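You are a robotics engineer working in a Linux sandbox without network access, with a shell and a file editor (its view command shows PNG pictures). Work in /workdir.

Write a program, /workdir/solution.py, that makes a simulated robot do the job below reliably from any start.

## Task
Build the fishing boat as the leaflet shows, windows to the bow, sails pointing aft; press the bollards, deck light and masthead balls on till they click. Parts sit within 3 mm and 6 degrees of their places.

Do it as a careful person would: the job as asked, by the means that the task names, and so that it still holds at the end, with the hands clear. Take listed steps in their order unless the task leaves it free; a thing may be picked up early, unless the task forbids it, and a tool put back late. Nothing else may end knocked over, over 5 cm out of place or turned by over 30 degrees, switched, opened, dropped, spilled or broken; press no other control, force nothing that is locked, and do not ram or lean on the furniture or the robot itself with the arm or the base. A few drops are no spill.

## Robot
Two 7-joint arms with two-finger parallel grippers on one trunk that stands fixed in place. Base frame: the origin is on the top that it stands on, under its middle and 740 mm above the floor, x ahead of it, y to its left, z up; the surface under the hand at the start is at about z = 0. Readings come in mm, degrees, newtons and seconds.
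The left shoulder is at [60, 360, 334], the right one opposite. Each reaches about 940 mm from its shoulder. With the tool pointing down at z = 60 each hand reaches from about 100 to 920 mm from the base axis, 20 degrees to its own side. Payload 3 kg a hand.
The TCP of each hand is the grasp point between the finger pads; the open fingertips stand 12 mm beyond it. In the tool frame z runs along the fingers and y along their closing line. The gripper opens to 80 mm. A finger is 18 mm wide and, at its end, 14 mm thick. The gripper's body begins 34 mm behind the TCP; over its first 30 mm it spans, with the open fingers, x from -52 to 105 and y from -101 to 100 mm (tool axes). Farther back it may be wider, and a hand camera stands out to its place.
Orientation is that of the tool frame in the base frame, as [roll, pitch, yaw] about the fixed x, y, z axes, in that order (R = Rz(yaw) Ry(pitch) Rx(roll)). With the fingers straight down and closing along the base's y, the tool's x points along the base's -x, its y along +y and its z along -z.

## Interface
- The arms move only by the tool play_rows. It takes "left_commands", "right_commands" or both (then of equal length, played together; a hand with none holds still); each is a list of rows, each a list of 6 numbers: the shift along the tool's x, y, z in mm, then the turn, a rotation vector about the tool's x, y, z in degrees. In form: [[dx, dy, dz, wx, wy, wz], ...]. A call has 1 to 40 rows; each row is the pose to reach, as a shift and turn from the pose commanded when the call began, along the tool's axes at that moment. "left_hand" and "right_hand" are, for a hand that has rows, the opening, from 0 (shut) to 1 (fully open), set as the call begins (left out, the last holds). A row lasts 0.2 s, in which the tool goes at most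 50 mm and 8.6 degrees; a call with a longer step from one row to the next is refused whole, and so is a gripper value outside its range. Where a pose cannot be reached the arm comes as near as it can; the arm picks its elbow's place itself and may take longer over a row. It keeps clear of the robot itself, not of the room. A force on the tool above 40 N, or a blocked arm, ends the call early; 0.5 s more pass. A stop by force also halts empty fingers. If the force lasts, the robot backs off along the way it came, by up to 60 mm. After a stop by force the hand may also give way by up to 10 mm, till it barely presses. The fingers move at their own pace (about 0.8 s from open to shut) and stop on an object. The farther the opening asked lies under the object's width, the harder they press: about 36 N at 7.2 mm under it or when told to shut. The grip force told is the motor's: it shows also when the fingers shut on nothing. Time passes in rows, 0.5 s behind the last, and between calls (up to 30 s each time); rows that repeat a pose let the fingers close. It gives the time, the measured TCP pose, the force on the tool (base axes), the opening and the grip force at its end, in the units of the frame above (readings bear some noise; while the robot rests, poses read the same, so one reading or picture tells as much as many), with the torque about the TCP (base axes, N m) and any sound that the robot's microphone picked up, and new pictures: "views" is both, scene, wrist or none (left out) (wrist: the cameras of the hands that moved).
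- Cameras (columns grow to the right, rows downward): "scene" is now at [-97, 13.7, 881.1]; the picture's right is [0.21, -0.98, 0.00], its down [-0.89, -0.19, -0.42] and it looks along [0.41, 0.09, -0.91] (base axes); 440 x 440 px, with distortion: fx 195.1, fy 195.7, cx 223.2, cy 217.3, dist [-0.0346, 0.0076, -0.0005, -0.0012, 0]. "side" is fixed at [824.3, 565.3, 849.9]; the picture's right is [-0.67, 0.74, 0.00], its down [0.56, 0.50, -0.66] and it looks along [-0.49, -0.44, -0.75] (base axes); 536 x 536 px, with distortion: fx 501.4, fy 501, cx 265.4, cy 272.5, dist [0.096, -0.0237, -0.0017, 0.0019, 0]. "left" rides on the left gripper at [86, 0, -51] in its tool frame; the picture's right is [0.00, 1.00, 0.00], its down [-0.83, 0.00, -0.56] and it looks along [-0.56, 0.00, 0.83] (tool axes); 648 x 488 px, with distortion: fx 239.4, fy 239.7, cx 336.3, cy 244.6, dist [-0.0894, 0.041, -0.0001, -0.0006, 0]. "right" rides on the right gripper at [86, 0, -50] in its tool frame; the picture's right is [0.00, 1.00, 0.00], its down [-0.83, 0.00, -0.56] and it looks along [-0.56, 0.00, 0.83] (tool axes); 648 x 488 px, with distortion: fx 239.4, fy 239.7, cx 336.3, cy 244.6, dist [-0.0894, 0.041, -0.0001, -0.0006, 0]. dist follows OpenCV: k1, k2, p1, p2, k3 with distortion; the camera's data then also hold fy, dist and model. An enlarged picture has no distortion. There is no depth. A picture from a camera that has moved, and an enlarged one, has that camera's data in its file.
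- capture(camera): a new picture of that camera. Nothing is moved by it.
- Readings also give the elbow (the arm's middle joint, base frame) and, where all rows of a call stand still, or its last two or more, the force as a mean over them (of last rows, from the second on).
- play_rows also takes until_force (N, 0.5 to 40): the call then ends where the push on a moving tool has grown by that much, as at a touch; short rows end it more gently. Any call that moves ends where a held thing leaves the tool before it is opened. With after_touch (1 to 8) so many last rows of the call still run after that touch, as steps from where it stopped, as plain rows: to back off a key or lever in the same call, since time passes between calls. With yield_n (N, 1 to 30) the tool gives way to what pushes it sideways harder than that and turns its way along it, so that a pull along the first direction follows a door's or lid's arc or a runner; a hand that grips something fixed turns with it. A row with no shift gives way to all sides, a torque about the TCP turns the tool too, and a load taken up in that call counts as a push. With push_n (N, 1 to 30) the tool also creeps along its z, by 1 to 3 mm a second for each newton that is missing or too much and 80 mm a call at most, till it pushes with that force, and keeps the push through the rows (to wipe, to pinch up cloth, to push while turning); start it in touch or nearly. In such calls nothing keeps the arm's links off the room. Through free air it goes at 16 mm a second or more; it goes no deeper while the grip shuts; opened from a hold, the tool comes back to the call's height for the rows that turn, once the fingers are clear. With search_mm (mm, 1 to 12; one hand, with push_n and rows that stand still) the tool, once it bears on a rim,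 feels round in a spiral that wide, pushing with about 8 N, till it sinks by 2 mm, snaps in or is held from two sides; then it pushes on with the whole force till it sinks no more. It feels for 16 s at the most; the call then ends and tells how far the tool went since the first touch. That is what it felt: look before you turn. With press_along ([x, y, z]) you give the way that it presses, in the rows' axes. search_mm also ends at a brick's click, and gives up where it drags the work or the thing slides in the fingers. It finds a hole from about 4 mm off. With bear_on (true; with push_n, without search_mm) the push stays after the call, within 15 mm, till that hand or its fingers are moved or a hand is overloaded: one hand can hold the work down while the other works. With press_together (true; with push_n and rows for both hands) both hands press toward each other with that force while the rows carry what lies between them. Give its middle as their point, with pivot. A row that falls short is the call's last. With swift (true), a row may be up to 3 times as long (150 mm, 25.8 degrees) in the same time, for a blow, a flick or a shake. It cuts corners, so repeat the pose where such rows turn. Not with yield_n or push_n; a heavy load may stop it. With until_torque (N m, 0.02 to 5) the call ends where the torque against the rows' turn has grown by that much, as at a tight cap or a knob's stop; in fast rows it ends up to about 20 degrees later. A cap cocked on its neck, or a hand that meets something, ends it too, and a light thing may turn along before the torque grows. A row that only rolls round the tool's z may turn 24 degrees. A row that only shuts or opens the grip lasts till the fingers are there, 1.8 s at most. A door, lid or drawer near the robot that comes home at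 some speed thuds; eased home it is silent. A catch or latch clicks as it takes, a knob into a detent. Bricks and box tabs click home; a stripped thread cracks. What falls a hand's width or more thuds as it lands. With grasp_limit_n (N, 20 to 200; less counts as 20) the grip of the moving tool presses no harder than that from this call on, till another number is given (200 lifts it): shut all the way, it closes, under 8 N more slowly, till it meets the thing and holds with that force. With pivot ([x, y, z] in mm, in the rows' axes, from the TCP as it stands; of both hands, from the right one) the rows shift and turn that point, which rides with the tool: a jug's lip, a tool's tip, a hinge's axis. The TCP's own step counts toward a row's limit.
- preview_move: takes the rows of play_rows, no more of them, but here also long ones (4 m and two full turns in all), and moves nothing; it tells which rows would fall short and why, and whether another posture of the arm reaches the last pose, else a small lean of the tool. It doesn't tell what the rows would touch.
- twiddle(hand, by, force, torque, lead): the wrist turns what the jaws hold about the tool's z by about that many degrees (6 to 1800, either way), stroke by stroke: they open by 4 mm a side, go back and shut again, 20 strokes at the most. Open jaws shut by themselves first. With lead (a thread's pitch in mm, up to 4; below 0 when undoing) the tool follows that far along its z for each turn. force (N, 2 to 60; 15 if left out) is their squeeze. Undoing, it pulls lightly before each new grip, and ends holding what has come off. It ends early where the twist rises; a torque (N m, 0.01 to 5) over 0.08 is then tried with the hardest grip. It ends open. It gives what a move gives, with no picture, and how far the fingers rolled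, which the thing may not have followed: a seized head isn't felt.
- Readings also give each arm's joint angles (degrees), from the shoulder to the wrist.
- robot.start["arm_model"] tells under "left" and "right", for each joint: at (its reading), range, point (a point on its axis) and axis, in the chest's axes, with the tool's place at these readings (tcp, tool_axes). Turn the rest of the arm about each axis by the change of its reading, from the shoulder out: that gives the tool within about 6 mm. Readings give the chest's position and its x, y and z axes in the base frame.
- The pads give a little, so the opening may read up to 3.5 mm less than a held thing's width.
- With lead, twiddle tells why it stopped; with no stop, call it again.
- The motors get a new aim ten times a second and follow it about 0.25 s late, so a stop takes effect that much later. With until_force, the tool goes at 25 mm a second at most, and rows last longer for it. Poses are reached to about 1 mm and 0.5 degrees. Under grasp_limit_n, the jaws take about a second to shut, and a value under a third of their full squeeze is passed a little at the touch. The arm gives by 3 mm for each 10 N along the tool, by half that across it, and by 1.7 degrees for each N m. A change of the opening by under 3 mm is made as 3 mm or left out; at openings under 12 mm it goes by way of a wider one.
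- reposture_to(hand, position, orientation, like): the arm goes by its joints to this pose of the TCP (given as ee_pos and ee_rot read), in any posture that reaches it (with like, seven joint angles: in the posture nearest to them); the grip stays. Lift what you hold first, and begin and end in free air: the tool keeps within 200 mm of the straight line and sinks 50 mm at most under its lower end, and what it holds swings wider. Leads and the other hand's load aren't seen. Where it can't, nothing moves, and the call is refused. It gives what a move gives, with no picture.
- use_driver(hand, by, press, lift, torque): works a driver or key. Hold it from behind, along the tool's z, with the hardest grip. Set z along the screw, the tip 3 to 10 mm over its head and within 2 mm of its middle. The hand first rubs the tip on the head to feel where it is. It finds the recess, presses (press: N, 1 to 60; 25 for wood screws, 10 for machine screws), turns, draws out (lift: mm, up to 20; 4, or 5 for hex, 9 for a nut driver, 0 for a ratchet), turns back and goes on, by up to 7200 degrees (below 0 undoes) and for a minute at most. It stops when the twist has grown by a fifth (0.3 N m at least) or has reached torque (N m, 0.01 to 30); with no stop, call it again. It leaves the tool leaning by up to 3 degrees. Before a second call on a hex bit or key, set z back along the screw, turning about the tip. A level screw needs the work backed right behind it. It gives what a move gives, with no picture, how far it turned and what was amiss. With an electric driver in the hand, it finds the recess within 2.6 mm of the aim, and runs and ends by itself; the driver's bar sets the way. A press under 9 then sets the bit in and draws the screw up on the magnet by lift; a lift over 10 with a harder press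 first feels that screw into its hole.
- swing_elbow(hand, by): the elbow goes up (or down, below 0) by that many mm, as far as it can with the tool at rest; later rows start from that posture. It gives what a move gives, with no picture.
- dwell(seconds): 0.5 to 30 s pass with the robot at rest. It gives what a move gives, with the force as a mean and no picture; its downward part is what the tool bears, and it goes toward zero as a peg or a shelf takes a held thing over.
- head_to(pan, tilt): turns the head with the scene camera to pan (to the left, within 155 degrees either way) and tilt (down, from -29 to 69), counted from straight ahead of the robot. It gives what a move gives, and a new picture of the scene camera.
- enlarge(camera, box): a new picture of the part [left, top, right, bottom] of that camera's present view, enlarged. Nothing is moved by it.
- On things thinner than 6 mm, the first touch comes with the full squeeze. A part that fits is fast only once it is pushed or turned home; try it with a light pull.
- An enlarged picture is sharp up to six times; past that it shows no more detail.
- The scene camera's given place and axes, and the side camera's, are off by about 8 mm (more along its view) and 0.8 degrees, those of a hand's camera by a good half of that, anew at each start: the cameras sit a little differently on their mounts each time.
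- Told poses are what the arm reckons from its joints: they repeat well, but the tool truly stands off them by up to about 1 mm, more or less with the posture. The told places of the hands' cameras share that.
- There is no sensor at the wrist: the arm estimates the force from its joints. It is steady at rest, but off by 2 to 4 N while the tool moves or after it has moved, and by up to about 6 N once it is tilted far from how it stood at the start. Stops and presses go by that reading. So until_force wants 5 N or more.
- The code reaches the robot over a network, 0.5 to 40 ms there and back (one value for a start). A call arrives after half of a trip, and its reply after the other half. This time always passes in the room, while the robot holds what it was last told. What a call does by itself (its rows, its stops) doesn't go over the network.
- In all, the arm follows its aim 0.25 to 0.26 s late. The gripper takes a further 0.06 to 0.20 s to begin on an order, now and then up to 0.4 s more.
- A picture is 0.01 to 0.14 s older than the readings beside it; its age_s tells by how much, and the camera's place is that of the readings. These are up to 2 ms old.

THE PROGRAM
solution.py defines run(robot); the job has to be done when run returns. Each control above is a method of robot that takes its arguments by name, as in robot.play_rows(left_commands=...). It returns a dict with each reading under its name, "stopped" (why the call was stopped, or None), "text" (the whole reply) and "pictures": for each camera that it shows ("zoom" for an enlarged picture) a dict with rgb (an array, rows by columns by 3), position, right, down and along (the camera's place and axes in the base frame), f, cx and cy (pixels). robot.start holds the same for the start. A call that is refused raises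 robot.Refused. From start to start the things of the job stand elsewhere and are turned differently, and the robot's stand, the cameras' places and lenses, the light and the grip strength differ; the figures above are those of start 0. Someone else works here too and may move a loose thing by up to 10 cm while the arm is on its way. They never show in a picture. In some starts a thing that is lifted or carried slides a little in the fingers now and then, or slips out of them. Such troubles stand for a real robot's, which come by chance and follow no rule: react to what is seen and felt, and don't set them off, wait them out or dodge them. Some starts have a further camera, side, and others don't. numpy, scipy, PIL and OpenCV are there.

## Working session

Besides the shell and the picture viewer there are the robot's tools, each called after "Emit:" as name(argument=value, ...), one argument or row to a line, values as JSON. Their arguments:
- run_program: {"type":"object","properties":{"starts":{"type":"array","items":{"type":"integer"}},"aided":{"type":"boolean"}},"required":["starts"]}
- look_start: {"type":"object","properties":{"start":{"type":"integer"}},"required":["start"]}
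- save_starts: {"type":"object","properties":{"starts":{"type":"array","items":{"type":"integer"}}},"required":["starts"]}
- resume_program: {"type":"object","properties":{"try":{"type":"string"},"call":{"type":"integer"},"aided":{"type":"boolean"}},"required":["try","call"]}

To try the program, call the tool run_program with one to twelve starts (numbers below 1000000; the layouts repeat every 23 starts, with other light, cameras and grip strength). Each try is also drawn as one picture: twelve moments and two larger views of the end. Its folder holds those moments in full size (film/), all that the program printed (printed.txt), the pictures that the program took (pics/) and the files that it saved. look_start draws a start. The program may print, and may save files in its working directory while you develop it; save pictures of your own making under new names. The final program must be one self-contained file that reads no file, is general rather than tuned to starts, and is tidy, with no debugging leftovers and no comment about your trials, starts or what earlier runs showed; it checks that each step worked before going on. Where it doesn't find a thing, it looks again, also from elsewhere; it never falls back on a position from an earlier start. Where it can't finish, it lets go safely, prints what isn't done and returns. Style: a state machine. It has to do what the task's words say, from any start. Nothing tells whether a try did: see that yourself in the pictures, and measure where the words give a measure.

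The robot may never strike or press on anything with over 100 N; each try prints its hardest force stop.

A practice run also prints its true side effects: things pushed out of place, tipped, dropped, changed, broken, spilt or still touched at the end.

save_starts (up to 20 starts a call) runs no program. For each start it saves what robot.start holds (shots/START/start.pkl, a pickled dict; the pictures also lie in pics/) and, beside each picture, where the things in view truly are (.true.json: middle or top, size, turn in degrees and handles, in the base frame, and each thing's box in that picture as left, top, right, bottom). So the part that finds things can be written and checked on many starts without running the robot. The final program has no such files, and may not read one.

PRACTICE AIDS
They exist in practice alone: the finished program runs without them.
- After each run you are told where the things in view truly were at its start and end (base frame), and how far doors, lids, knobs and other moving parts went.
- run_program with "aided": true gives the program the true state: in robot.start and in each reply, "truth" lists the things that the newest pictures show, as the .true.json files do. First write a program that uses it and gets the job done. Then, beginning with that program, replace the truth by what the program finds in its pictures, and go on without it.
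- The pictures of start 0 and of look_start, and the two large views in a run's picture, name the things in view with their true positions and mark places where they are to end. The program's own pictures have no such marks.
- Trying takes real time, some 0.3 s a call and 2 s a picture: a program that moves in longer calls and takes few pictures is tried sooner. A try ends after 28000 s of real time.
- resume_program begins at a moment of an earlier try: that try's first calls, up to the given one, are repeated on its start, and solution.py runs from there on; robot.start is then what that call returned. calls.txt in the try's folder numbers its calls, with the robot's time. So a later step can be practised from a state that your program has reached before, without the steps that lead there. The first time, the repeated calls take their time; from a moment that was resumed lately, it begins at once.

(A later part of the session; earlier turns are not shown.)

```bash
cd /workdir && cat > dev/u10.py <<'EOF'
import re,glob,collections,numpy as np
D=collections.defaultdict(list)
for f in sorted(glob.glob('/workdir/runs/0[34]*/log.txt')):
    cur=None
    for l in open(f):
        m=re.search(r'== (\w+) (.*?) t=',l)
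        if m: cur=m[2] if m[1]=='check' else None
        m=re.search(r'\[(\d+)\]\s+measure_fitted: (\d) cover ([\d.]+) share ([\d.]+) off \[([-\d.]+), ([-\d.]+)',l)
        if m and cur: D[cur,m[2]].append((float(m[4]),float(m[3]),np.hypot(float(m[5]),float(m[6])),f.split('/')[-2][1:].replace('start','')+':'+m[1]))
for k,v in sorted(D.items()):
    v.sort(); a=np.array([x[:3] for x in v])
    print(k,len(v),'share',np.round(np.percentile(a[:,0],[5,50]),2),'off',np.round(np.percentile(a[:,2],[50,95,100]),1),[f'{x[3]} {x[0]}/{x[1]}' for x in v[:3]])
EOF
python3 dev/u10.py | cut -c1-190
```

```text
('aft mast', '1') 100 share [0.65 0.73] off [0.5 1.3 2.3] ['43_197:490 0.19/0.72', '46_209:559 0.56/0.97', '46_1012:741 0.6/0.96']
('aft mast', '2') 36 share [0.66 0.71] off [0.4 1.1 9.3] ['43_197:495 0.12/0.35', '43_193:579 0.62/0.97', '36_129:561 0.67/0.94']
('aft masthead ball', '1') 5 share [0.42 0.88] off [2.7 3.2 3.3] ['34_73:745 0.33/0.74', '46_225:743 0.79/0.82', '43_187:805 0.88/0.78']
('cabin roof', '1') 95 share [0.64 0.78] off [0.3 0.6 0.8] ['31_62:362 0.25/0.86', '38_182:366 0.56/0.93', '43_193:390 0.6/0.87']
('cabin roof', '2') 1 share [0.23 0.23] off [0.3 0.3 0.3] ['31_62:365 0.23/0.83']
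('deck light', '1') 20 share [0.19 0.6 ] off [0.1 0.3 0.4] ['36_96:479 0.13/0.37', '36_3:446 0.19/0.54', '43_189:482 0.32/0.55']
('deck light', '2') 1 share [0.13 0.13] off [0. 0. 0.] ['36_96:482 0.13/0.36']
('deckhouse', '1') 100 share [0.81 0.95] off [0.3 0.7 0.9] ['43_191:488 0.46/0.99', '35_3:238 0.51/0.98', '46_1018:237 0.66/0.96']
('fore mast', '1') 100 share [0.66 0.74] off [0.5 1.5 2.4] ['38_165:392 0.57/0.94', '46_214:679 0.57/0.95', '37_154:477 0.61/0.98']
('fore mast', '2') 7 share [0.67 0.73] off [0.2 0.5 0.6] ['36_3:522 0.67/0.93', '43_199:664 0.68/0.94', '38_179:513 0.7/0.91']
('fore masthead ball', '1') 7 share [0.15 0.47] off [5.3 8.9 9.5] ['43_191:1270 0.11/0.0', '34_74:648 0.23/0.71', '46_216:770 0.29/0.0']
('fore masthead ball', '2') 2 share [0.14 0.18] off [10.6 13.2 13.5] ['43_191:1273 0.14/0.0', '46_216:774 0.22/0.0']
('green side lamp', '1') 90 share [0.5  0.72] off [0.4 1.1 2.5] ['35_11:400 0.4/0.62', '30_16:443 0.46/0.65', '31_62:563 0.47/0.48']
('green side lamp', '2') 4 share [0.51 0.84] off [0.3 0.4 0.4] ['31_62:566 0.45/0.5', '30_15:477 0.82/0.54', '37_150:544 0.85/0.54']
('mast collar', '1') 100 share [0.47 0.62] off [0.4 1.1 2.1] ['35_22:547 0.27/0.62', '36_117:552 0.29/0.56', '34_63:510 0.36/0.52']
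('mast collar', '2') 7 share [0.49 0.61] off [0.6 0.9 1. ] ['35_22:546 0.47/0.56', '36_117:556 0.53/0.57', '31_68:557 0.6/0.58']
('orange fish load', '1') 105 share [0.47 0.63] off [0.3 0.6 4.1] ['36_21:173 0.35/0.9', '46_216:269 0.37/0.9', '46_211:194 0.38/0.93']
('orange fish load', '2') 8 share [0.44 0.58] off [2.  3.9 4. ] ['43_199:216 0.43/0.96', '37_157:176 0.46/0.91', '43_199:249 0.53/0.95']
('orange sail', '1') 6 share [0.52 0.6 ] off [0.1 0.2 0.3] ['30_20:553 0.52/0.71', '30_22:819 0.52/0.94', '30_19:561 0.58/0.95']
('orange sail', '2') 93 share [0.41 0.66] off [0.6 1.7 2.5] ['44_199:188 0.2/0.02', '31_62:1956 0.21/0.02', '44_193:234 0.38/0.91']
('port bollard', '1') 14 share [0.4  0.76] off [0.2 0.4 0.5] ['35_96:193 0.18/0.81', '46_214:123 0.52/0.86', '36_115:124 0.53/0.83']
('red side lamp', '1') 94 share [0.27 0.7 ] off [0.4 1.  2.6] ['36_117:409 0.1/0.85', '36_96:551 0.12/0.92', '36_133:521 0.13/0.83']
('red side lamp', '2') 6 share [0.15 0.51] off [0.2 0.7 0.7] ['36_96:554 0.13/0.94', '31_63:430 0.22/0.99', '36_73:464 0.47/0.98']
('smokestack', '1') 100 share [0.51 0.59] off [0.2 0.3 0.4] ['43_197:238 0.39/0.94', '36_115:299 0.46/0.94', '35_12:281 0.48/0.97']
('starboard bollard', '1') 18 share [0.6  0.72] off [0.3 0.4 0.6] ['34_73:141 0.57/0.82', '31_49:152 0.61/0.82', '34_77:184 0.64/0.82']
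('teal fish load', '1') 100 share [0.46 0.62] off [0.2 0.6 0.7] ['34_73:207 0.38/0.89', '31_49:218 0.4/0.9', '38_179:242 0.44/0.77']
('teal fish load', '2') 2 share [0.68 0.71] off [0.5 0.6 0.6] ['30_12:216 0.68/0.91', '30_3:207 0.74/0.93']
('wheelhouse', '1') 107 share [0.49 0.71] off [0.3 0.6 0.8] ['43_195:383 0.27/0.91', '31_49:347 0.34/0.91', '38_163:316 0.45/0.83']
('wheelhouse', '2') 35 share [0.58 0.7 ] off [0.3 0.7 1.2] ['34_68:356 0.52/0.89', '34_15:327 0.57/0.88', '34_73:395 0.58/0.94']
('white sail', '1') 5 share [0.6  0.63] off [0.2 0.4 0.4] ['30_20:610 0.6/0.91', '30_22:856 0.62/0.91', '30_19:620 0.63/0.9']
('white sail', '2') 100 share [0.4  0.58] off [0.6 1.6 2.3] ['44_203:319 0.18/0.44', '30_19:623 0.2/0.77', '30_19:844 0.3/0.87']
('winch drum', '1') 103 share [0.79 0.83] off [0.2 0.5 0.7] ['37_153:112 0.53/0.86', '35_21:79 0.72/0.85', '36_21:79 0.75/0.84']
```

```bash
cd /workdir && python3 - <<'EOF'
import sys; sys.path.insert(0,'dev'); from ed import *
sub('d_kit.py','''(colour,), widths=(13,), holds=(10.5,), grippable=(0, 12))''','''(colour,), widths=(13,), holds=(10.5,), grippable=(0, 12), ways=DOME_WAYS)''')
sub('i_scout.py','''            wide.screens = view.screens = world.screens([carrier])
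            spread = (0.5, 0.5, 0.3, 0.1, 0.1, 2) if carrier.kind.period else (0.2, 0.2, 0.1, 0.7, 0.7, 0)
            carrier.put(refine([wide, view], carrier.shape, carrier.pose, spread, (10, 7, 5, 3, 2, 2))[0], world.hull)
        return world.seat(step)
''','''            self.measure_carrier([wide, view], carrier)
        return world.seat(step)

    def measure_carrier(self, views, carrier):
        """Finds how the roof is turned in the play of its post, or how a mast leans in that of its socket."""
        for view in views:
            view.screens = self.world.screens([carrier])
        pose, spread = carrier.pose, (0.2, 0.2, 0.1, 0.7, 0.7, 0)
        if carrier.kind.period:
            turned, spread = [pose @ frame(yaw=yaw) for yaw in span(12, 1)], (0.5, 0.5, 0.3, 0.1, 0.1, 2)
            pose = search(views[-1], carrier.shape, turned, grid(span(1.2, 0.4), span(1.2, 0.4), [0.0]))
        carrier.put(refine(views, carrier.shape, pose, spread, (10, 7, 5, 3, 2, 2))[0], self.world.hull)
''')
EOF
cat > dev/r9.py <<'EOF'
# measure_seat for the lamps, against the log and the truth; and the roof at the check
exec(open('/workdir/dev/ev.py').read())
import re
for run in runs(*A):
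    if not os.path.exists(rundir(run)+'/events.pkl'): continue
    L=open(rundir(run)+'/log.txt').read(); out=[]
    for m in re.finditer(r'\[(\d+)\] == (check|sight) ((red|green) side lamp)',L):
        call=int(m[1])+1; step=next(s for s in STEPS if s.name==m[3])
        try: e=at(run,call)
        except StopIteration: continue
        b,h,v=stage(e); W=b.world; roof=W.parts[CABIN_ROOF]
        T={t['name']:t for t in truth_at(run,call)}
        if 'cabin roof' not in T: continue
        d=''
        if m[2]=='sight':
            b,h,v2=stage(at(run,call+1)); h.look=lambda *a:v2
            seat=b.scout.measure_seat(h,step,v); del h.look
            o=re.search(rf'\[{call+1}\]\s+measure_seat: \(([-\d.]+) ([-\d.]+) ([-\d.]+)',L)
            d=' d%.1f'%np.linalg.norm(seat[:3,3]-[float(o[k]) for k in (1,2,3)])
        else: b.scout.measure_carrier([v],roof)
        out.append(f"{m[2][0]}{wrap(yaw_of(roof.pose)-T['cabin roof']['yaw'],180):.1f}{d}")
    _print(run,' | '.join(out))
EOF
python3 build.py dev/tail.py >/dev/null; python3 dev/r9.py 46 43 2>&1 | tail -30; python3 dev/u9.py 46_208 46_220 46_211 | grep lam
```

```text
46_1012 s0.2 d0.2 | c0.3 | s0.1 d0.1 | c0.1
46_1015 s0.3 d0.0 | c0.2 | s0.1 d0.0 | c-0.6
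46_1018 s-0.3 d0.0 | c-0.0
46_208 s0.0 d0.1 | s-0.1 d0.0 | s-0.3 d0.1 | s-0.4 d0.0 | s-0.6 d0.1 | s-0.5 d0.0 | s-0.3 d0.0 | c0.4 | s0.1 d0.1 | c-0.2
46_209 s0.1 d0.0 | c0.5 | s0.0 d0.2 | c0.1
46_211 s0.0 d0.3 | c0.1 | s-0.2 d0.1 | c0.5
46_214 s-0.4 d0.1 | c-0.2
46_216 s0.7 d0.0 | c0.4 | s0.1 d0.0 | c0.4
46_218 s-0.1 d0.0 | c0.2 | s0.2 d0.1 | c-0.4
46_220 s0.0 d0.1 | c-0.0 | s0.2 d0.0 | c0.2
46_222 
46_225 s0.5 d0.1 | c0.4 | s0.4 d0.1 | c0.7
43_185 s0.7 d0.1 | c0.8 | s0.5 d0.0 | c0.3
43_187 s0.3 d0.1 | c0.4 | s-0.0 d0.0 | c-0.1
43_189 
43_191 s0.5 d0.2 | c0.7 | s0.7 d0.1 | c0.6
43_193 s-0.2 d0.0 | c-0.2 | s-0.8 d0.0 | c-0.2
43_195 s0.2 d0.1 | c0.4 | s0.2 d0.1 | c-0.3
43_197 s0.1 d0.0 | c-0.6 | s-0.5 d0.0 | c0.2
43_199 s0.7 d0.2 | c0.1 | s-0.2 d0.1 | c0.0 | c-0.2
43_201 s0.3 d0.0 | c-0.1 | s-0.4 d0.0 | c-0.3
43_203 s0.1 d0.0 | c-0.1 | s0.1 d0.1 | c0.0
46_208:411 red side lam tilt   0   0:0.81/0.68  90:0.67/0.31 157:0.91/0.48 180:0.75/0.53
46_211:449 red side lam tilt   0   0:0.83/0.92  90:0.65/0.31 157:0.92/0.50 180:0.79/0.51
46_211:424 red side lam tilt   0   0:0.83/0.92  90:0.65/0.33 157:0.92/0.54 180:0.79/0.49
46_211:496 red side lam tilt   0   0:0.84/0.79  90:0.75/0.45 157:0.88/0.39 180:0.78/0.42
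46_211:436 red side lam tilt   0   0:0.84/0.88  90:0.65/0.31 157:0.92/0.50 180:0.79/0.49
46_211:418 red side lam tilt   0   0:0.84/0.91  90:0.66/0.26 157:0.91/0.51 180:0.79/0.56
46_211:463 red side lam tilt   0   0:0.84/0.92  90:0.64/0.40 157:0.92/0.50 180:0.78/0.44
46_211:479 red side lam tilt   0   0:0.87/0.90  90:0.86/0.55 157:0.84/0.42 180:0.81/0.37
46_220:416 red side lam tilt   0   0:0.91/0.88  90:0.87/0.49 157:0.86/0.39 180:0.85/0.41
46_220:440 red side lam tilt  90   0:0.66/0.36  90:0.88/0.62 157:0.88/0.58 180:0.66/0.25
46_220:444 red side lam tilt  90   0:0.68/0.24  90:0.89/0.54 157:0.88/0.47 180:0.70/0.28
46_220:463 red side lam tilt  90   0:0.82/0.48  90:0.94/0.82 157:0.90/0.39 180:0.86/0.32
46_208:435 red side lam tilt 159   0:0.87/0.75  90:0.77/0.38 157:0.77/0.57 180:0.82/0.53/workdir/dev/u9.py:17: SyntaxWarning: "is not" with 'tuple' literal. Did you mean "!="?
  if k.period or k.shape.radius>=20 or k.flips is not () and len(k.flips) or part.parent is not None: return
```

```bash
cd /workdir && cat > dev/u11.py <<'EOF'
exec(open('/workdir/dev/ev.py').read())
ims=[]
for spec in A:
    run,call,name=spec.split(':'); call=int(call)
    b,h,v=stage(at(run,call)); W=b.world; part=b.by[name]; k=part.kind
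    v.screens=W.screens([part,*W.clutter])
    _print([(t['centre'],t['yaw'],t.get('tilt')) for t in truth_at(run,call) if t['name']==name])
    for r in k.rests:
        s=examine(v,k,carry(part.pose,part.shape.middle),12,[r]); ims.append(crop(v,k.shape,[s.pose],300,f'{lean_of(s.pose):.0f} {s.cover:.2f} {s.share:.2f}',.8))
sheet(ims,4)
EOF
python3 dev/u11.py "46_208:435:red side lamp" "46_209:453:red side lamp" "46_209:431:red side lamp"; python3 dev/tt.py 46_208 410 450 "red side lamp"
```

```text
[([489.0, -78.0, 9.0], 8.0, 159)]
[([342.0, -219.0, 9.0], -15.0, 0)]
[([230.0, 558.0, 7.0], 26.0, 90)]
46_208 410 red side [494, 340, 9] y6 t0 | 417 red side [494, 339, 85] y6 t0 | 418 red side [506, 232, 370] y-25 t8 | 419 red side [489, -78, 9] y8 t159 | 440 red side [489, -75, 9] y9 t180 | 441 red side [488, -75, 84] y9 t180 | 442 red side [488, -75, 204] y9 t180 | 443 red side [306, 23, 186] y-23 t180 | 447 red side [306, 25, 146] y-23 t180 | 450 red side [307, 25, 143] y-23 t180
```

View /workdir/v/a.png

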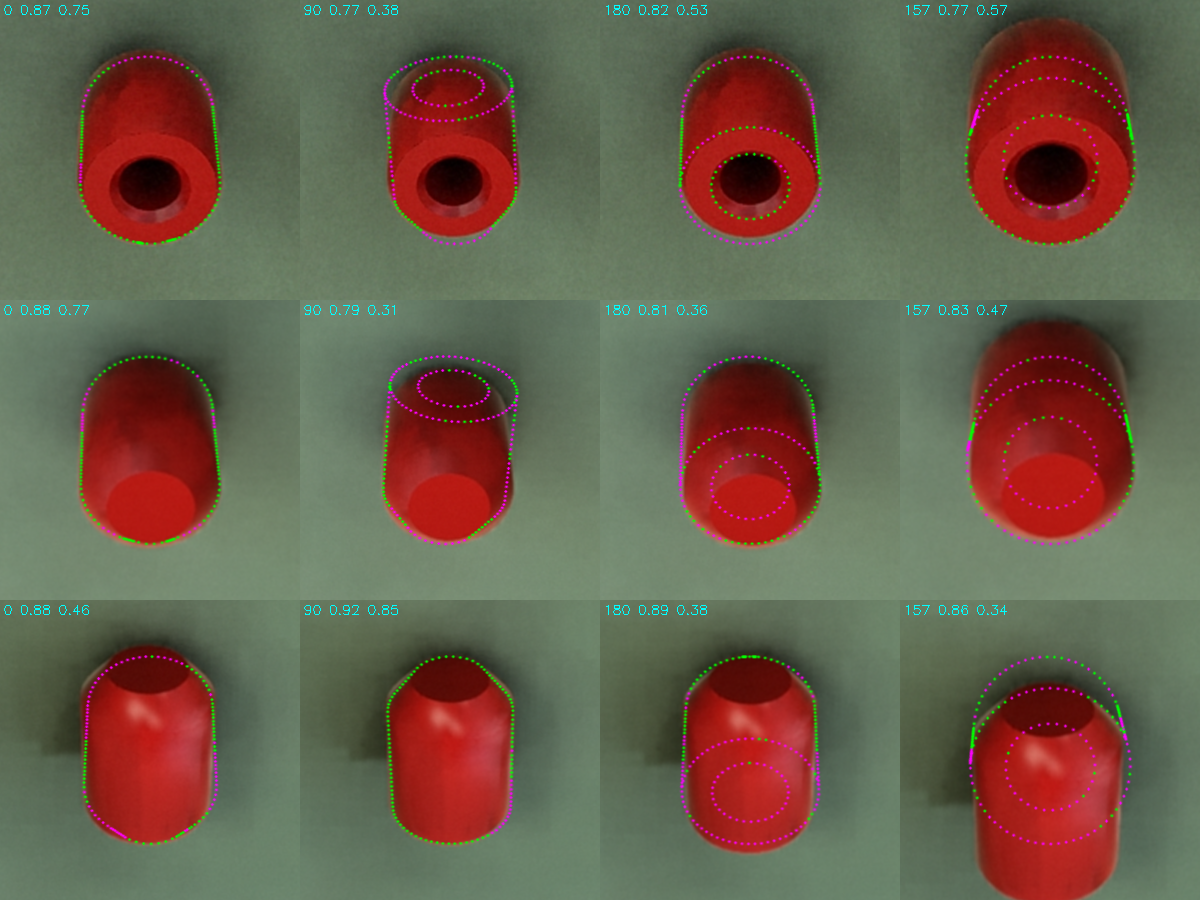

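```bash
cd /workdir && cat > dev/u12.py <<'EOF'
# held small round parts: share as known and upside down
exec(open('/workdir/dev/ev.py').read())
import re
D=collections.defaultdict(list)
for run in runs(*A):
    if not os.path.exists(rundir(run)+'/events.pkl'): continue
    L=open(rundir(run)+'/log.txt').read()
    for m in re.finditer(r'\[(\d+)\]\s+measure_grip:',L):
        try: e=at(run,int(m[1]))
        except StopIteration: continue
        name=e['hands'][e['by']]['load']
        if not name or not re.search('lamp|ball|light|bollard|smoke',name): continue
        b,h,v=stage(e); part=h.load; k=part.kind; v.screens=b.world.screens([part,*b.world.clutter])
        before=v.tool@inverse(h.grip); s=[]
        for p in (before,before@frame(k.shape.middle,rotation=spin(UPENDED))@frame(-k.shape.middle)):
            p=search(v,k.shape,[p],grid(span(1.5,.5),span(1.5,.5),span(2,.5)))
            s.append(refine([v],k.shape,p,(.5,.5,.5,1,1,0),(4,3,2))[1])
        D[name.split()[-1]].append((round(s[1]-s[0],2),round(s[0],2),f'{run}:{m[1]}'))
for k,v in D.items():
    v.sort(reverse=True); _print(k,len(v),np.median([x[0] for x in v]),' '.join(f'{a}/{b}/{c}' for a,b,c in v[:36 if k=='lamp' else 6]))
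EOF
time python3 dev/u12.py 46 43 2>&1 | tail
```

```text
bollard 143 -0.29 0.7/0.0/43_201:134 0.1/0.28/43_191:370 0.0/0.0/46_1012:138 -0.05/0.4/43_191:326 -0.06/0.55/46_209:103 -0.07/0.51/46_208:135
smokestack 49 -0.04 0.18/0.51/46_225:276 0.16/0.61/46_208:256 0.13/0.46/46_1012:307 0.13/0.45/43_197:229 0.08/0.6/43_199:372 0.08/0.6/43_187:282
light 165 -0.42 0.25/0.28/46_1015:451 0.04/0.51/46_214:474 0.04/0.42/43_193:427 0.04/0.31/43_189:437 -0.07/0.48/43_189:468 -0.08/0.6/46_216:456
lamp 120 -0.52 0.15/0.25/46_208:528 0.11/0.44/46_208:523 0.06/0.33/46_208:474 0.04/0.4/46_208:448 0.04/0.37/46_208:515 0.03/0.38/46_208:482 0.03/0.37/46_208:508 0.03/0.33/46_208:495 0.02/0.5/46_208:543 0.01/0.46/46_208:456 -0.02/0.42/46_208:469 -0.02/0.41/46_208:487 -0.04/0.4/46_208:500 -0.05/0.54/46_208:537 -0.08/0.51/46_208:513 -0.09/0.44/46_208:444 -0.12/0.58/46_220:473 -0.19/0.56/46_208:461 -0.22/0.68/43_187:676 -0.25/0.71/46_1015:683 -0.25/0.71/43_199:587 -0.3/0.55/43_191:109 -0.32/0.76/43_203:412 -0.34/0.81/43_193:484 -0.36/0.77/46_216:514 -0.36/0.64/43_185:444 -0.36/0.58/46_1012:609 -0.36/0.55/43_199:564 -0.37/0.77/46_220:453 -0.37/0.67/43_191:751 -0.37/0.53/46_218:519 -0.38/0.91/46_220:477 -0.38/0.59/46_211:552 -0.39/0.66/46_1012:613 -0.39/0.62/46_208:567 -0.4/0.63/46_1012:618
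ball 133 -0.5 0.09/0.25/46_225:740 0.07/0.55/46_216:825 0.03/0.56/46_225:671 0.03/0.32/46_1015:782 -0.01/0.28/43_187:802 -0.04/0.23/46_208:834
real	1m10.469s
user	1m9.243s
sys	0m2.488s
```

```bash
cd /workdir && sed -n 1,110p src/c_vision.py
```

```text
# ---------------------------------------------------------------- fitting shapes to pictures

FAINT_EDGE = 0.02
TABLE_GREEN = np.array([108.0, 126.0, 100.0])
# Ranges of hue (degrees), saturation and brightness, in a picture balanced so that the table has the colour above.
PALETTE = {
    "table": [(58, 142, 0.08, 0.37, 0.12, 0.8)],
    "red": [(345, 11, 0.45, 1, 0.12, 1)],
    "orange": [(11, 23, 0.55, 1, 0.12, 1), (11, 29, 0.72, 1, 0.12, 1), (11, 29, 0.55, 1, 0.8, 1)],
    "gold": [(31, 60, 0.5, 1, 0.1, 1)],
    "wood": [(12, 50, 0.25, 1, 0.08, 1)],
    "pine": [(29.5, 52, 0.22, 1, 0.08, 1)],
    "moss": [(106, 145, 0.3, 1, 0.06, 0.55)],
    "green": [(112, 145, 0.42, 1, 0.1, 1)],
    "teal": [(150, 195, 0.35, 1, 0.06, 1)],
    "blue": [(200, 250, 0.4, 1, 0.08, 1)],
    "white": [(160, 58, 0, 0.36, 0.3, 1), (0, 359.9, 0, 0.08, 0.3, 1)],
    "black": [(0, 359.9, 0, 1, 0, 0.11), (160, 58, 0, 0.3, 0, 0.38), (0, 359.9, 0, 0.1, 0, 0.38)],
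}


class View:
    """One picture with its camera. `told` is the camera's pose as reported, `pose` as calibrated."""

    def __init__(self, picture, correction=np.eye(4)):
        self.rgb = np.ascontiguousarray(picture["rgb"])
        self.size = np.array(self.rgb.shape[1::-1])
        axes = np.array([picture["right"], picture["down"], picture["along"]], float).T
        self.told = frame(picture["position"], rotation=Rotation.from_matrix(axes).as_matrix())
        self.pose = self.told @ correction
        self.focal = np.array([picture["f"], picture.get("fy", picture["f"])], float)
        self.centre = np.array([picture["cx"], picture["cy"]], float) - 0.5
        self.dist = np.array(picture.get("dist", np.zeros(5)), float)
        self.robot = []         # (shape, pose) of the robot's own parts, which hide things
        self.screens = []       # the same for the things that may stand in front of a shape being fitted
        self.tool = None        # the pose of the hand that carries the camera
        self.green = TABLE_GREEN
        self._hsv, self._masks, self._tensors = None, {}, {}

    def balance(self, green):
        """Takes the picture's colour cast from the table, whose colour in it is about `green`."""
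        some = self.rgb[::3, ::3].reshape(-1, 3)
        alike = some[np.ptp(np.log((some + 1.0) / green), axis=1) < 0.1]
        self.green = np.median(alike, 0) if len(alike) > 0.1 * len(some) else green
        even = cv2.GaussianBlur(self.rgb, (0, 0), 0.7) * (TABLE_GREEN / self.green / 255)
        self._hsv, self._masks = cv2.cvtColor(even.astype(np.float32), cv2.COLOR_RGB2HSV), {}
        return self

    def mask(self, *colours):
        """Which pixels have one of these colours."""
        hue, saturation, brightness = self._hsv[..., 0], self._hsv[..., 1], np.minimum(self._hsv[..., 2], 1)
        for colour in set(colours) - set(self._masks):
            self._masks[colour] = np.any([
                ((hue - first) % 360 <= (last - first) % 360) & (saturation >= pale) & (saturation <= rich)
                & (brightness >= dark) & (brightness <= light)
                for first, last, pale, rich, dark, light in PALETTE[colour]], 0)
        return np.any([self._masks[colour] for colour in colours], 0)

    @property
    def eye(self):
        return self.pose[:3, 3]

    def pixels(self, points):
        """Pixels of points given in the camera's axes."""
        flat = points[..., :2] / np.maximum(points[..., 2:], 1e-3)
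        return flat * self._bulge(flat) * self.focal + self.centre

    def _bulge(self, flat):
        r2 = np.minimum(np.sum(flat ** 2, -1, keepdims=True), 5.0)
        return 1 + r2 * (self.dist[0] + r2 * (self.dist[1] + r2 * self.dist[4]))

    def project(self, points):
        """Pixels of points given in the base frame."""
        return self.pixels(carry(inverse(self.pose), points))

    def rays(self, pixels):
        """Base-frame directions of pixels."""
        seen = flat = (np.asarray(pixels, float) - self.centre) / self.focal
        for _ in range(8):
            flat = seen / self._bulge(flat)
        return np.concatenate([flat, np.ones_like(flat[..., :1])], -1) @ self.pose[:3, :3].T

    def ground(self, pixels, z=0.0):
        """Where the rays through the pixels come down to the height z; far away where they don't."""
        rays = self.rays(pixels)
        return self.eye + rays * (z - self.eye[2]) / np.minimum(rays[..., 2:], -1e-3)

    def within(self, pixels, border=0):
        return np.all((pixels >= border) & (pixels <= self.size - 1 - border), -1)

    def frames(self, points, border=0):
        """Which base-frame points lie in the picture."""
        return self.within(self.project(points), border) & ((points - self.eye) @ self.pose[:3, 2] > 20)

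    def shows(self, points, screens=(), margin=0.0):
        """Which base-frame points lie in the picture, hidden neither by the robot nor by those screens."""
        shown = self.frames(points, 3)
        shown[shown] = ~screened(self.eye, points[shown], [*self.robot, *screens], margin)
        return shown

    def sample(self, image, points):
        """An image's values at base-frame points; a point outside the picture gets that of the border."""
        pixels = np.clip(self.project(points).round(), 0, self.size - 1).astype(int)
        return image[pixels[..., 1], pixels[..., 0]]

    def contrast(self, pixels, normals, blur):
        """How sharply the colour changes across the given lines, less how much it changes along them."""
        if blur not in self._tensors:
            tones = cv2.GaussianBlur(np.log(self.rgb.astype(np.float32) + 40), (0, 0), blur)
            gx, gy = (cv2.Sobel(tones, cv2.CV_32F, *d, scale=blur / 8) for d in ((1, 0), (0, 1)))
```

```bash
cd /workdir && cat > dev/u13.py <<'EOF'
# dark share on the dome of small round parts as sighted
exec(open('/workdir/dev/ev.py').read())
import re
D=collections.defaultdict(list)
for run in runs(*A):
    if not os.path.exists(rundir(run)+'/events.pkl'): continue
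    L=open(rundir(run)+'/log.txt').read()
    for m in re.finditer(r'\[(\d+)\]\s+find_again: \(([-\d.]+) ([-\d.]+) ([-\d.]+)',L):
        call=int(m[1]); p=np.array([float(m[k]) for k in (2,3,4)])
        nxt=next(e for e in looks(run) if e['call']>call)
        b,h,v=stage(at(run,call)); W=b.world; restore(W,nxt)
        step=min((s for s in STEPS if W.parts[s].pose is not None),key=lambda s:np.linalg.norm(W.parts[s].pose[:3,3]-p)); part=W.parts[step]; k=step.kind
        if not re.search('lamp|ball|light',step.name): continue
        pts=carry(part.pose,np.concatenate([circle(r,k.shape.high[2]-1,count=8*r) for r in (1,2,3,4)]))
        val=v.sample(v._hsv[...,2],pts); fr=unit(v.eye-pts[0])@part.pose[:3,2]
        if fr>0.3: D[step.name.split()[-1]].append((round(float(v.sample(v.mask('black'),pts).mean()),2),round(float(np.percentile(val,15)/np.percentile(val,75)),2),round(fr,1),f'{run}:{call}'))
for k,v in D.items():
    _print(k,len(v),sorted(v,reverse=True)[:4],sorted(v,key=lambda x:x[1])[:3])
EOF
python3 dev/u13.py 46 43 2>&1 | sed 's/np.float64//g' | tail
```

```text
Traceback (most recent call last):
  File "/workdir/dev/u13.py", line 10, in <module>
    nxt=next(e for e in looks(run) if e['call']>call)
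StopIteration
```

```bash
cd /workdir && sed -i "s/nxt=next(e for e in looks(run) if e\['call'\]>call)/nxt=next((e for e in looks(run) if e['call']>call),None)\n        if not nxt: continue/" dev/u13.py && python3 dev/u13.py 46 43 2>&1 | sed 's/np.float64//g' | tail
```

```text
light 39 [(0.0, 0.81, (0.5), '43_203:366'), (0.0, 0.8, (0.5), '43_201:343'), (0.0, 0.77, (0.5), '43_203:350'), (0.0, 0.75, (0.8), '43_189:632')] [(0.0, 0.41, (0.5), '46_208:371'), (0.0, 0.42, (0.8), '43_195:455'), (0.0, 0.45, (0.5), '43_185:397')]
lamp 55 [(0.1, 0.21, (0.8), '46_208:435'), (0.0, 0.96, (1.0), '43_199:579'), (0.0, 0.95, (0.8), '46_225:404'), (0.0, 0.95, (0.8), '46_1015:692')] [(0.1, 0.21, (0.8), '46_208:435'), (0.0, 0.76, (0.8), '43_185:460'), (0.0, 0.77, (0.6), '46_209:431')]
ball 46 [(0.1, 0.58, (0.5), '46_208:751'), (0.07, 0.55, (0.6), '46_216:688'), (0.03, 0.75, (0.5), '46_216:786'), (0.01, 0.63, (0.5), '46_216:791')] [(0.07, 0.55, (0.6), '46_216:688'), (0.1, 0.58, (0.5), '46_208:751'), (0.0, 0.61, (1.0), '46_209:703')]
```

```bash
cd /workdir && python3 - <<'EOF'
import sys; sys.path.insert(0,'dev'); from ed import *
sub('i_scout.py','''def propped(view, sighting, floor):''','''def bore_up(view, sighting):
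    """Whether the picture shows a dark bore where a capped part that stands upright would show its cap."""
    kind, top = sighting.kind, sighting.kind.shape.high[2] - 1
    cap = carry(sighting.pose, np.concatenate([circle(radius, top, count=8 * radius) for radius in range(1, 5)]))
    dark = view.sample(view.mask("black"), cap) & view.shows(cap, view.screens, 2)
    return "black" not in kind.colours and lean_of(sighting.pose) < 45 and dark.mean() > 0.03


def propped(view, sighting, floor):''')
sub('i_scout.py','''            sighting = either_way(view, sighting, period > 0)
''','''            sighting = either_way(view, sighting, period > 0)
            sighting.share *= not (tumbled and bore_up(view, sighting))
''')
sub('j_builder.py','''        if self.lower(max(self.step.slide - 4.5, end), 1.5) and (self.lower(end, 2.5) or self.height() < end + 10):
            return State.LET_GO
        return State.LIFT_OFF
''','''        if self.lower(max(self.step.slide - 4.5, end), 1.5) and (self.lower(end, 2.5) or self.height() < end + 10):
            return State.STRAIGHTEN if self.step.on is CABIN_ROOF and abs(self.turn()) > 2 else State.LET_GO
        return State.LIFT_OFF

    def straighten(self):
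        """Turns the roof back in the play of its post, by the lamp that is held on its peg."""
        roof, turn = self.world.parts[CABIN_ROOF], self.turn()
        straight = roof.pose @ frame(yaw=-turn)
        goal = straight @ frame(yaw=-LAMP_PLAY * np.sign(turn)) @ inverse(roof.pose) @ self.seat
        self.hand.glide(shifted(self.hand.pose, (goal - self.part.pose)[:3, 3] * [1, 1, 0]), 1, until_force=7)
        roof.put(straight, roof.parent)
        self.seat = self.world.seat(self.step)
        return State.LET_GO
''')
sub('j_builder.py','''    PRESS = enum.auto()
''','''    STRAIGHTEN = enum.auto()
    PRESS = enum.auto()
''')
sub('j_builder.py','''TOLERANCES = (''','''LAMP_PLAY = 2.0         # how many degrees a lamp goes round the roof's post before it takes the roof along
TOLERANCES = (''')
sub('j_builder.py','''    def faults(self):
        """How far the step's part stands proud of its seat, and by how much it is turned and tipped."""
        local, period = self.part.local, self.part.kind.period
        return np.array([local[2, 3] - self.step.seat[2], period and abs(wrap(yaw_of(local), period)), lean_of(local)])
''','''    def turn(self):
        """By how much the step's part is turned from its seat; for a side lamp, the roof that carries it."""
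        part = self.world.parts[CABIN_ROOF] if self.step.on is CABIN_ROOF else self.part
        return part.kind.period and wrap(yaw_of(part.local), part.kind.period)

    def faults(self):
        """How far the step's part stands proud of its seat, and by how much it is turned and tipped."""
        return np.array([self.part.local[2, 3] - self.step.seat[2], abs(self.turn()), lean_of(self.part.local)])
''')
sub('j_builder.py','''        views = [self.scout.close_view(self.hand, part, 14)]
        if not kind.swivels:
''','''        views = [self.scout.close_view(self.hand, part, 14)]
        if step.on is CABIN_ROOF:
            self.scout.measure_carrier(views, self.world.parts[CABIN_ROOF])
        if not kind.swivels:
''')
sub('i_scout.py','''        for view in views:
            view.screens = self.world.screens([carrier])
        pose, spread''','''        views = [copy.copy(view) for view in views]
        for view in views:
            view.screens = self.world.screens([carrier])
        pose, spread''')
sub('head.py','import contextlib\n','import contextlib\nimport copy\n')
EOF
python3 build.py >/dev/null; python3 dev/lint.py; python3 build.py dev/tail.py > /dev/null; sed -i 's/ss=\[examine(v,k,carry(part.pose,part.shape.middle),12,\[r\]) for r in k.rests\]/ss=[examine(v,k,carry(part.pose,part.shape.middle),12,k.rests,0.,True)]/; s/k.flips is not () and //' dev/u9.py; python3 dev/u9.py 46_208 46_216 | cut -c1-70; grep -o '"call": [0-9]*' runs/046_start1012/snaps.jsonl | tr '\n' ' ' | sed 's/"call": //g'; grep -o '"call": [0-9]*' runs/046_start208/snaps.jsonl | tr '\n' ' ' | sed 's/"call": //g'; grep -n "stop" dev/tail.py | head
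```

```text
unused top []
46_216:852 aft masthead tilt   ?   0:0.92/0.73
46_208:806 aft masthead tilt   ?   0:0.94/0.81
46_208:371 deck light   tilt  90  90:0.90/0.81
46_216:426 deck light   tilt  90  90:0.91/0.77
46_216:786 fore masthea tilt   ?   0:0.84/0.62
46_216:796 fore masthea tilt   ?   0:0.85/0.64
46_216:669 fore masthea tilt   ?   0:0.92/0.85
46_208:728 fore masthea tilt   ?   0:0.93/0.80
46_208:771 fore masthea tilt   ?   0:0.94/0.91
46_216:791 fore masthea tilt   ?  90:0.91/0.86
46_208:751 fore masthea tilt   ?  90:0.92/0.70
46_216:688 fore masthea tilt   ?  90:0.92/0.75
46_216:505 green side l tilt   0   0:0.91/0.75
46_208:553 green side l tilt   0   0:0.92/0.73
46_216:161 port bollard tilt   ?   0:0.79/0.82
46_208:94 port bollard tilt   ?   0:0.84/0.88
46_208:411 red side lam tilt   0   0:0.81/0.68
46_216:481 red side lam tilt   0   0:0.88/0.73
46_208:435 red side lam tilt 159   4:0.87/0.92
46_216:194 starboard bo tilt   ?   0:0.77/0.81
46_208:123 starboard bo tilt   ?   0:0.82/0.77
58 82 113 147 170 195 218 239 269 290 321 348 375 439 446 456 475 592 622 652 671 695 717 741 763 788 827 856 881 906 956 61 89 117 146 171 193 223 243 260 284 317 342 366 402 428 546 572 593 625 650 689 722 743 765 799 5:OPT=dict(stop=None)
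34:                extra=[l for l in r['text'].split('\n') if not l.startswith(('left_','right_','time','chest','head pan','left joints','right joints','stops so far'))]
36:            elif r.get('stopped'): print(f'   [{s.n}] STOPPED',name,r['stopped'])
120:                if OPT['stop'] and OPT['stop'](name,step): return State.DONE
```

```bash
cd /workdir && python3 - <<'EOF'
import sys; sys.path.insert(0,'dev'); from ed import *
sub('i_scout.py','''def bore_up(view, sighting):
    """Whether the picture shows a dark bore where a capped part that stands upright would show its cap."""
    kind, top = sighting.kind, sighting.kind.shape.high[2] - 1
    cap = carry(sighting.pose, np.concatenate([circle(radius, top, count=8 * radius) for radius in range(1, 5)]))
    dark = view.sample(view.mask("black"), cap) & view.shows(cap, view.screens, 2)
    return "black" not in kind.colours and lean_of(sighting.pose) < 45 and dark.mean() > 0.03
''','''def bore_up(view, kind, pose):
    """Whether the picture shows a dark bore where a part that stands upright in that pose would show its dome."""
    if ON_DOME not in kind.ways or "black" in kind.colours or lean_of(pose) > 45:
        return False
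    dome = carry(pose, np.concatenate([circle(k, kind.shape.high[2] - 1, count=8 * k) for k in range(1, 5)]))
    return np.mean(view.sample(view.mask("black"), dome) & view.shows(dome, view.screens, 2)) > 0.03
''')
sub('i_scout.py','''bore_up(view, sighting))''','''bore_up(view, kind, sighting.pose))''')
sub('i_scout.py','''        if carry(pose, shape.corners)[:, 2].min() > floor - 5:''','''        if carry(pose, shape.corners)[:, 2].min() > floor - 5 and not bore_up(view, kind, pose):''')
EOF
python3 build.py dev/tail.py > /dev/null; python3 dev/u9.py 46_208 | grep red; python3 dev/u11.py "46_216:786:fore masthead ball" "46_216:796:fore masthead ball" "46_225:655:fore masthead ball"; bash dev/seg.sh 46_216 780 812 '==|find_again|transfer|tri' | cut -c1-120
```

```text
46_208:411 red side lam tilt   0   0:0.81/0.68
46_208:435 red side lam tilt 159 180:0.82/0.53
[]
[]
[]
[786] find_again: (169.41 -139.54 3.63 | yaw -5.0 lean 32.1)
[786] == search fore masthead ball t=1032 m301
[786] == plan fore masthead ball t=1032 m301
[786] transfer: left cost 4.7 (pick 4.0 place 0.7) w15/27 grip [-2.1 0.6 13.4] tilt 32 slant 0/32 q [ 49. 21. 26. 135. -
[786] == approach fore masthead ball t=1032 m301
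[791] find_again: (168.29 -140.78 7.40 | yaw -122.4 lean 90)
[791] == search fore masthead ball t=1041 m301
[791] == plan fore masthead ball t=1041 m301
[791] transfer: left cost 6.6 (pick 3.9 place 2.6) w15/27 grip [-7.8 0 11. ] tilt 75 slant 15/75 q [ 65. 18. 11. 139. 31
[791] == approach fore masthead ball t=1041 m301
[796] find_again: (167.40 -141.18 7.76 | yaw -42.7 lean 88.5)
[796] == take fore masthead ball t=1048 m301
[798] triangulate: 2 (167.40 -141.17 7.65 | yaw 42.6 lean 88.5) [0.34, 0.05, 44.52]
[800] triangulate: 3 (167.50 -141.10 7.30 | yaw 42.8 lean 88.5) [8.67, 0.23, 10.6]
[802] == carry fore masthead ball t=1058 m301
[806] == sight fore masthead ball t=1068 m301
[809] == aim fore masthead ball t=1069 m301
```

View /workdir/v/a.png

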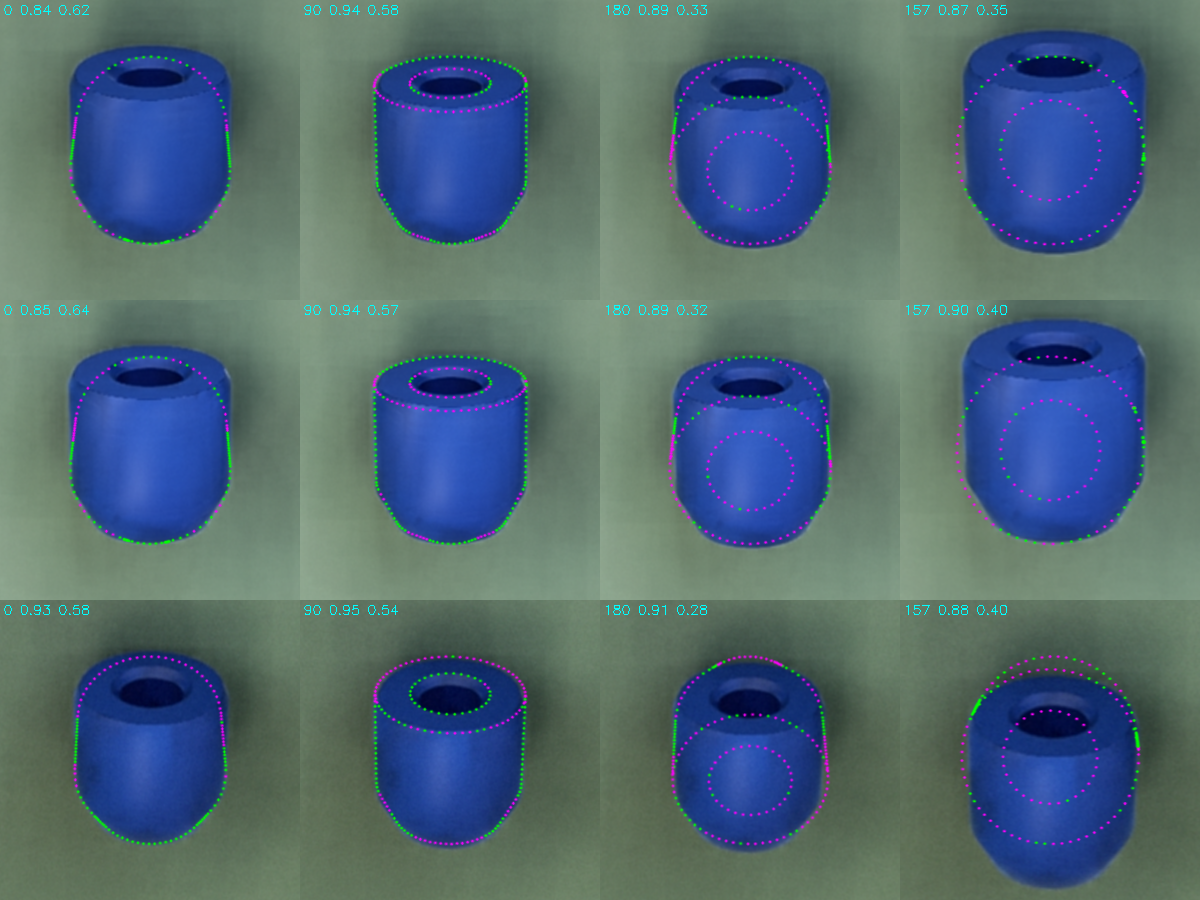

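```bash
cd /workdir && cat > dev/u14.py <<'EOF'
# dark share on small round parts as sighted, by whether the bore faces the camera
exec(open('/workdir/dev/ev.py').read())
import re
D=collections.defaultdict(list)
for run in runs(*A):
    if not os.path.exists(rundir(run)+'/events.pkl'): continue
    L=open(rundir(run)+'/log.txt').read()
    for m in re.finditer(r'\[(\d+)\]\s+find_again: \(([-\d.]+) ([-\d.]+) ([-\d.]+)',L):
        call=int(m[1]); p=np.array([float(m[k]) for k in (2,3,4)])
        nxt=next((e for e in looks(run) if e['call']>call),None)
        if not nxt: continue
        b,h,v=stage(at(run,call)); W=b.world; restore(W,nxt)
        step=min((s for s in STEPS if W.parts[s].pose is not None),key=lambda s:np.linalg.norm(W.parts[s].pose[:3,3]-p)); part=W.parts[step]; k=step.kind
        if not re.search('lamp|ball|light',step.name): continue
        mid=k.shape.middle; px=v.project(carry(part.pose,mid+.85*(k.shape.corners-mid)))
        M=np.zeros(v.rgb.shape[:2],np.uint8); cv2.fillConvexPoly(M,cv2.convexHull(px.astype(np.int32)),1); val=v._hsv[...,2][M>0]
        fr=-unit(v.eye-part.pose[:3,3])@part.pose[:3,2]
        D[step.name.split()[-1],bool(fr>0)].append((round(float(v.mask('black')[M>0].mean()),3),round(float(np.mean(val<.4*np.median(val))),3),round(float(fr),1),f'{run}:{call}'))
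for k,v in sorted(D.items()):
    _print(k,len(v),*(sorted(v,reverse=True)[:3]+sorted(v,key=lambda x:-x[1])[:3] if not k[1] else sorted(v,key=lambda x:x[2])))
EOF
python3 dev/u14.py 46 43 2>&1 | tail
```

```text
('ball', False) 46 (0.11, 0.11, -0.7, '46_218:832') (0.081, 0.146, -0.8, '43_185:688') (0.053, 0.138, -0.8, '46_225:688') (0.081, 0.146, -0.8, '43_185:688') (0.053, 0.138, -0.8, '46_225:688') (0.002, 0.128, -0.8, '46_218:804')
('ball', True) 2 (0.0, 0.011, 0.3, '46_216:796') (0.0, 0.018, 0.5, '46_225:655')
('lamp', False) 56 (0.091, 0.073, -0.8, '43_185:460') (0.071, 0.015, -0.8, '43_191:766') (0.044, 0.116, -0.9, '46_208:435') (0.044, 0.116, -0.9, '46_208:435') (0.091, 0.073, -0.8, '43_185:460') (0.003, 0.044, -0.0, '46_211:543')
('lamp', True) 2 (0.0, 0.013, 0.2, '46_220:444') (0.0, 0.024, 0.3, '46_220:440')
('light', False) 46 (0.12, 0.176, -0.0, '46_1012:456') (0.026, 0.144, -0.7, '43_195:438') (0.0, 0.02, -0.6, '43_203:350') (0.12, 0.176, -0.0, '46_1012:456') (0.026, 0.144, -0.7, '43_195:438') (0.0, 0.02, -0.6, '43_203:350')
('light', True) 9 (0.0, 0.0, 0.0, '46_1012:463') (0.008, 0.04, 0.2, '46_211:361') (0.004, 0.039, 0.2, '46_218:446') (0.007, 0.013, 0.2, '46_220:380') (0.005, 0.048, 0.2, '43_195:420') (0.003, 0.011, 0.2, '43_197:326') (0.059, 0.065, 0.5, '43_189:379') (0.082, 0.091, 0.6, '46_1015:369') (0.086, 0.092, 0.6, '43_187:347')
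```

```bash
cd /workdir && python3 dev/mkopt.py 46_1012 622 "OPT['stop']=lambda n,s: s=='fore mast'" && sed -n 116,122p dev/tail.py && python3 build.py dev/tail.py dev/opt.py; grep -n -m3 "" runs/046_start1012/calls.txt; sed -n '622,624p' runs/046_start1012/calls.txt | cut -c1-100
```

```text
                    if not getattr(b,'shown',0):
                        b.shown=1
                        for s,p in b.world.parts.items(): print('     ',s.name,pp(p.pose))
                        print('      table',b.world.table.ravel(),'clutter',[(c.shape.low,c.shape.high) for c in b.world.clutter])
                if OPT['stop'] and OPT['stop'](name,step): return State.DONE
                try: return fn(b)
                except Trouble as e: say('BLOCKED',e); NOTES.append(f'[{REC.n}] {name}: {e}'[:110]); raise
1:1 2.5 s reposture_to
2:2 3.6 s reposture_to
3:3 5.5 s reposture_to
622 838.2 s reposture_to
623 840.0 s reposture_to
624 841.9 s reposture_to
```

```bash
cd /workdir && sed -n '619,622p' runs/046_start1012/calls.txt | cut -c1-100; grep -n "step=" dev/tail.py | head -3; grep '\[428\] == plan' runs/046_start208/log.txt; sed -n '424,430p' runs/046_start208/calls.txt
```

```text
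619 834.0 s play_rows
620 835.6 s play_rows
621 835.6 s enlarge
622 838.2 s reposture_to
112:                step=b.step.name if getattr(b,'todo',None) else ''
[428] == plan red side lamp t=546 m307
424 543.6 s enlarge
425 545.6 s reposture_to
426 545.6 s capture
427 546.0 s enlarge
428 547.1 s enlarge
429 553.3 s reposture_to
430 554.3 s reposture_to
```

Emit:
resume_program(
  try="046_start1012",
  call=621,
  aided=true,
)

```text
start 1012: the program ran to its end; ended at 871 s after 36 calls; force stops 1, the hardest at 42 N; side effects: none; picture: runs/047_start1012/film.png
truly, at the start (base frame, mm): boat hull middle [285.0, 39.0, 68.0], turned -90.0 degrees; deckhouse middle [132.0, -169.0, 13.0], turned -37.0 degrees; wheelhouse middle [432.0, -172.0, 16.0], turned -67.0 degrees; cabin roof middle [278.0, -305.0, 8.0], turned -59.0 degrees; red side lamp middle [362.0, 593.0, 9.0], turned -5.0 degrees; green side lamp middle [371.0, 528.0, 9.0], turned -174.0 degrees; smokestack middle [400.0, -322.0, 23.0], turned 97.0 degrees; teal fish load middle [105.0, -67.0, 12.0], turned -122.0 degrees; orange fish load middle [537.0, -184.0, 12.0], turned 130.0 degrees; winch drum middle [486.0, 61.0, 11.0], turned 165.0 degrees; mast middle [474.0, 205.0, 82.0], turned -88.0 degrees; orange sail middle [403.0, 239.0, 54.0], turned -88.0 degrees; mast middle [469.0, 355.0, 82.0], turned -88.0 degrees; white sail middle [399.0, 342.0, 48.0], turned -88.0 degrees; mast collar middle [390.0, 415.0, 8.0], turned -80.0 degrees; deck light middle [410.0, -95.0, 8.0], turned 17.0 degrees
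truly, at the end (base frame, mm): boat hull middle [285.0, 39.0, 68.0], turned -90.0 degrees; deckhouse middle [285.0, 107.0, 75.0], turned -90.0 degrees; wheelhouse middle [285.0, 84.0, 104.0], turned -90.0 degrees; cabin roof middle [285.0, 83.0, 128.0], turned -89.0 degrees; red side lamp middle [306.0, 83.0, 137.0], turned 89.0 degrees; green side lamp middle [265.0, 83.0, 137.0], turned 34.0 degrees; smokestack middle [395.0, -239.0, 23.0], turned 30.0 degrees; teal fish load middle [285.0, 28.0, 74.0], turned -90.0 degrees; orange fish load middle [286.0, -10.0, 74.0], turned 90.0 degrees; winch drum middle [285.0, -100.0, 73.0], turned 94.0 degrees; mast middle [474.0, 205.0, 82.0], turned -88.0 degrees; orange sail middle [403.0, 239.0, 54.0], turned -88.0 degrees; mast middle [469.0, 355.0, 82.0], turned -88.0 degrees; white sail middle [399.0, 342.0, 48.0], turned -88.0 degrees; mast collar middle [390.0, 415.0, 8.0], turned -80.0 degrees; deck light middle [376.0, -71.0, 8.0], turned 122.0 degrees
left 7 real 43 | 0
```

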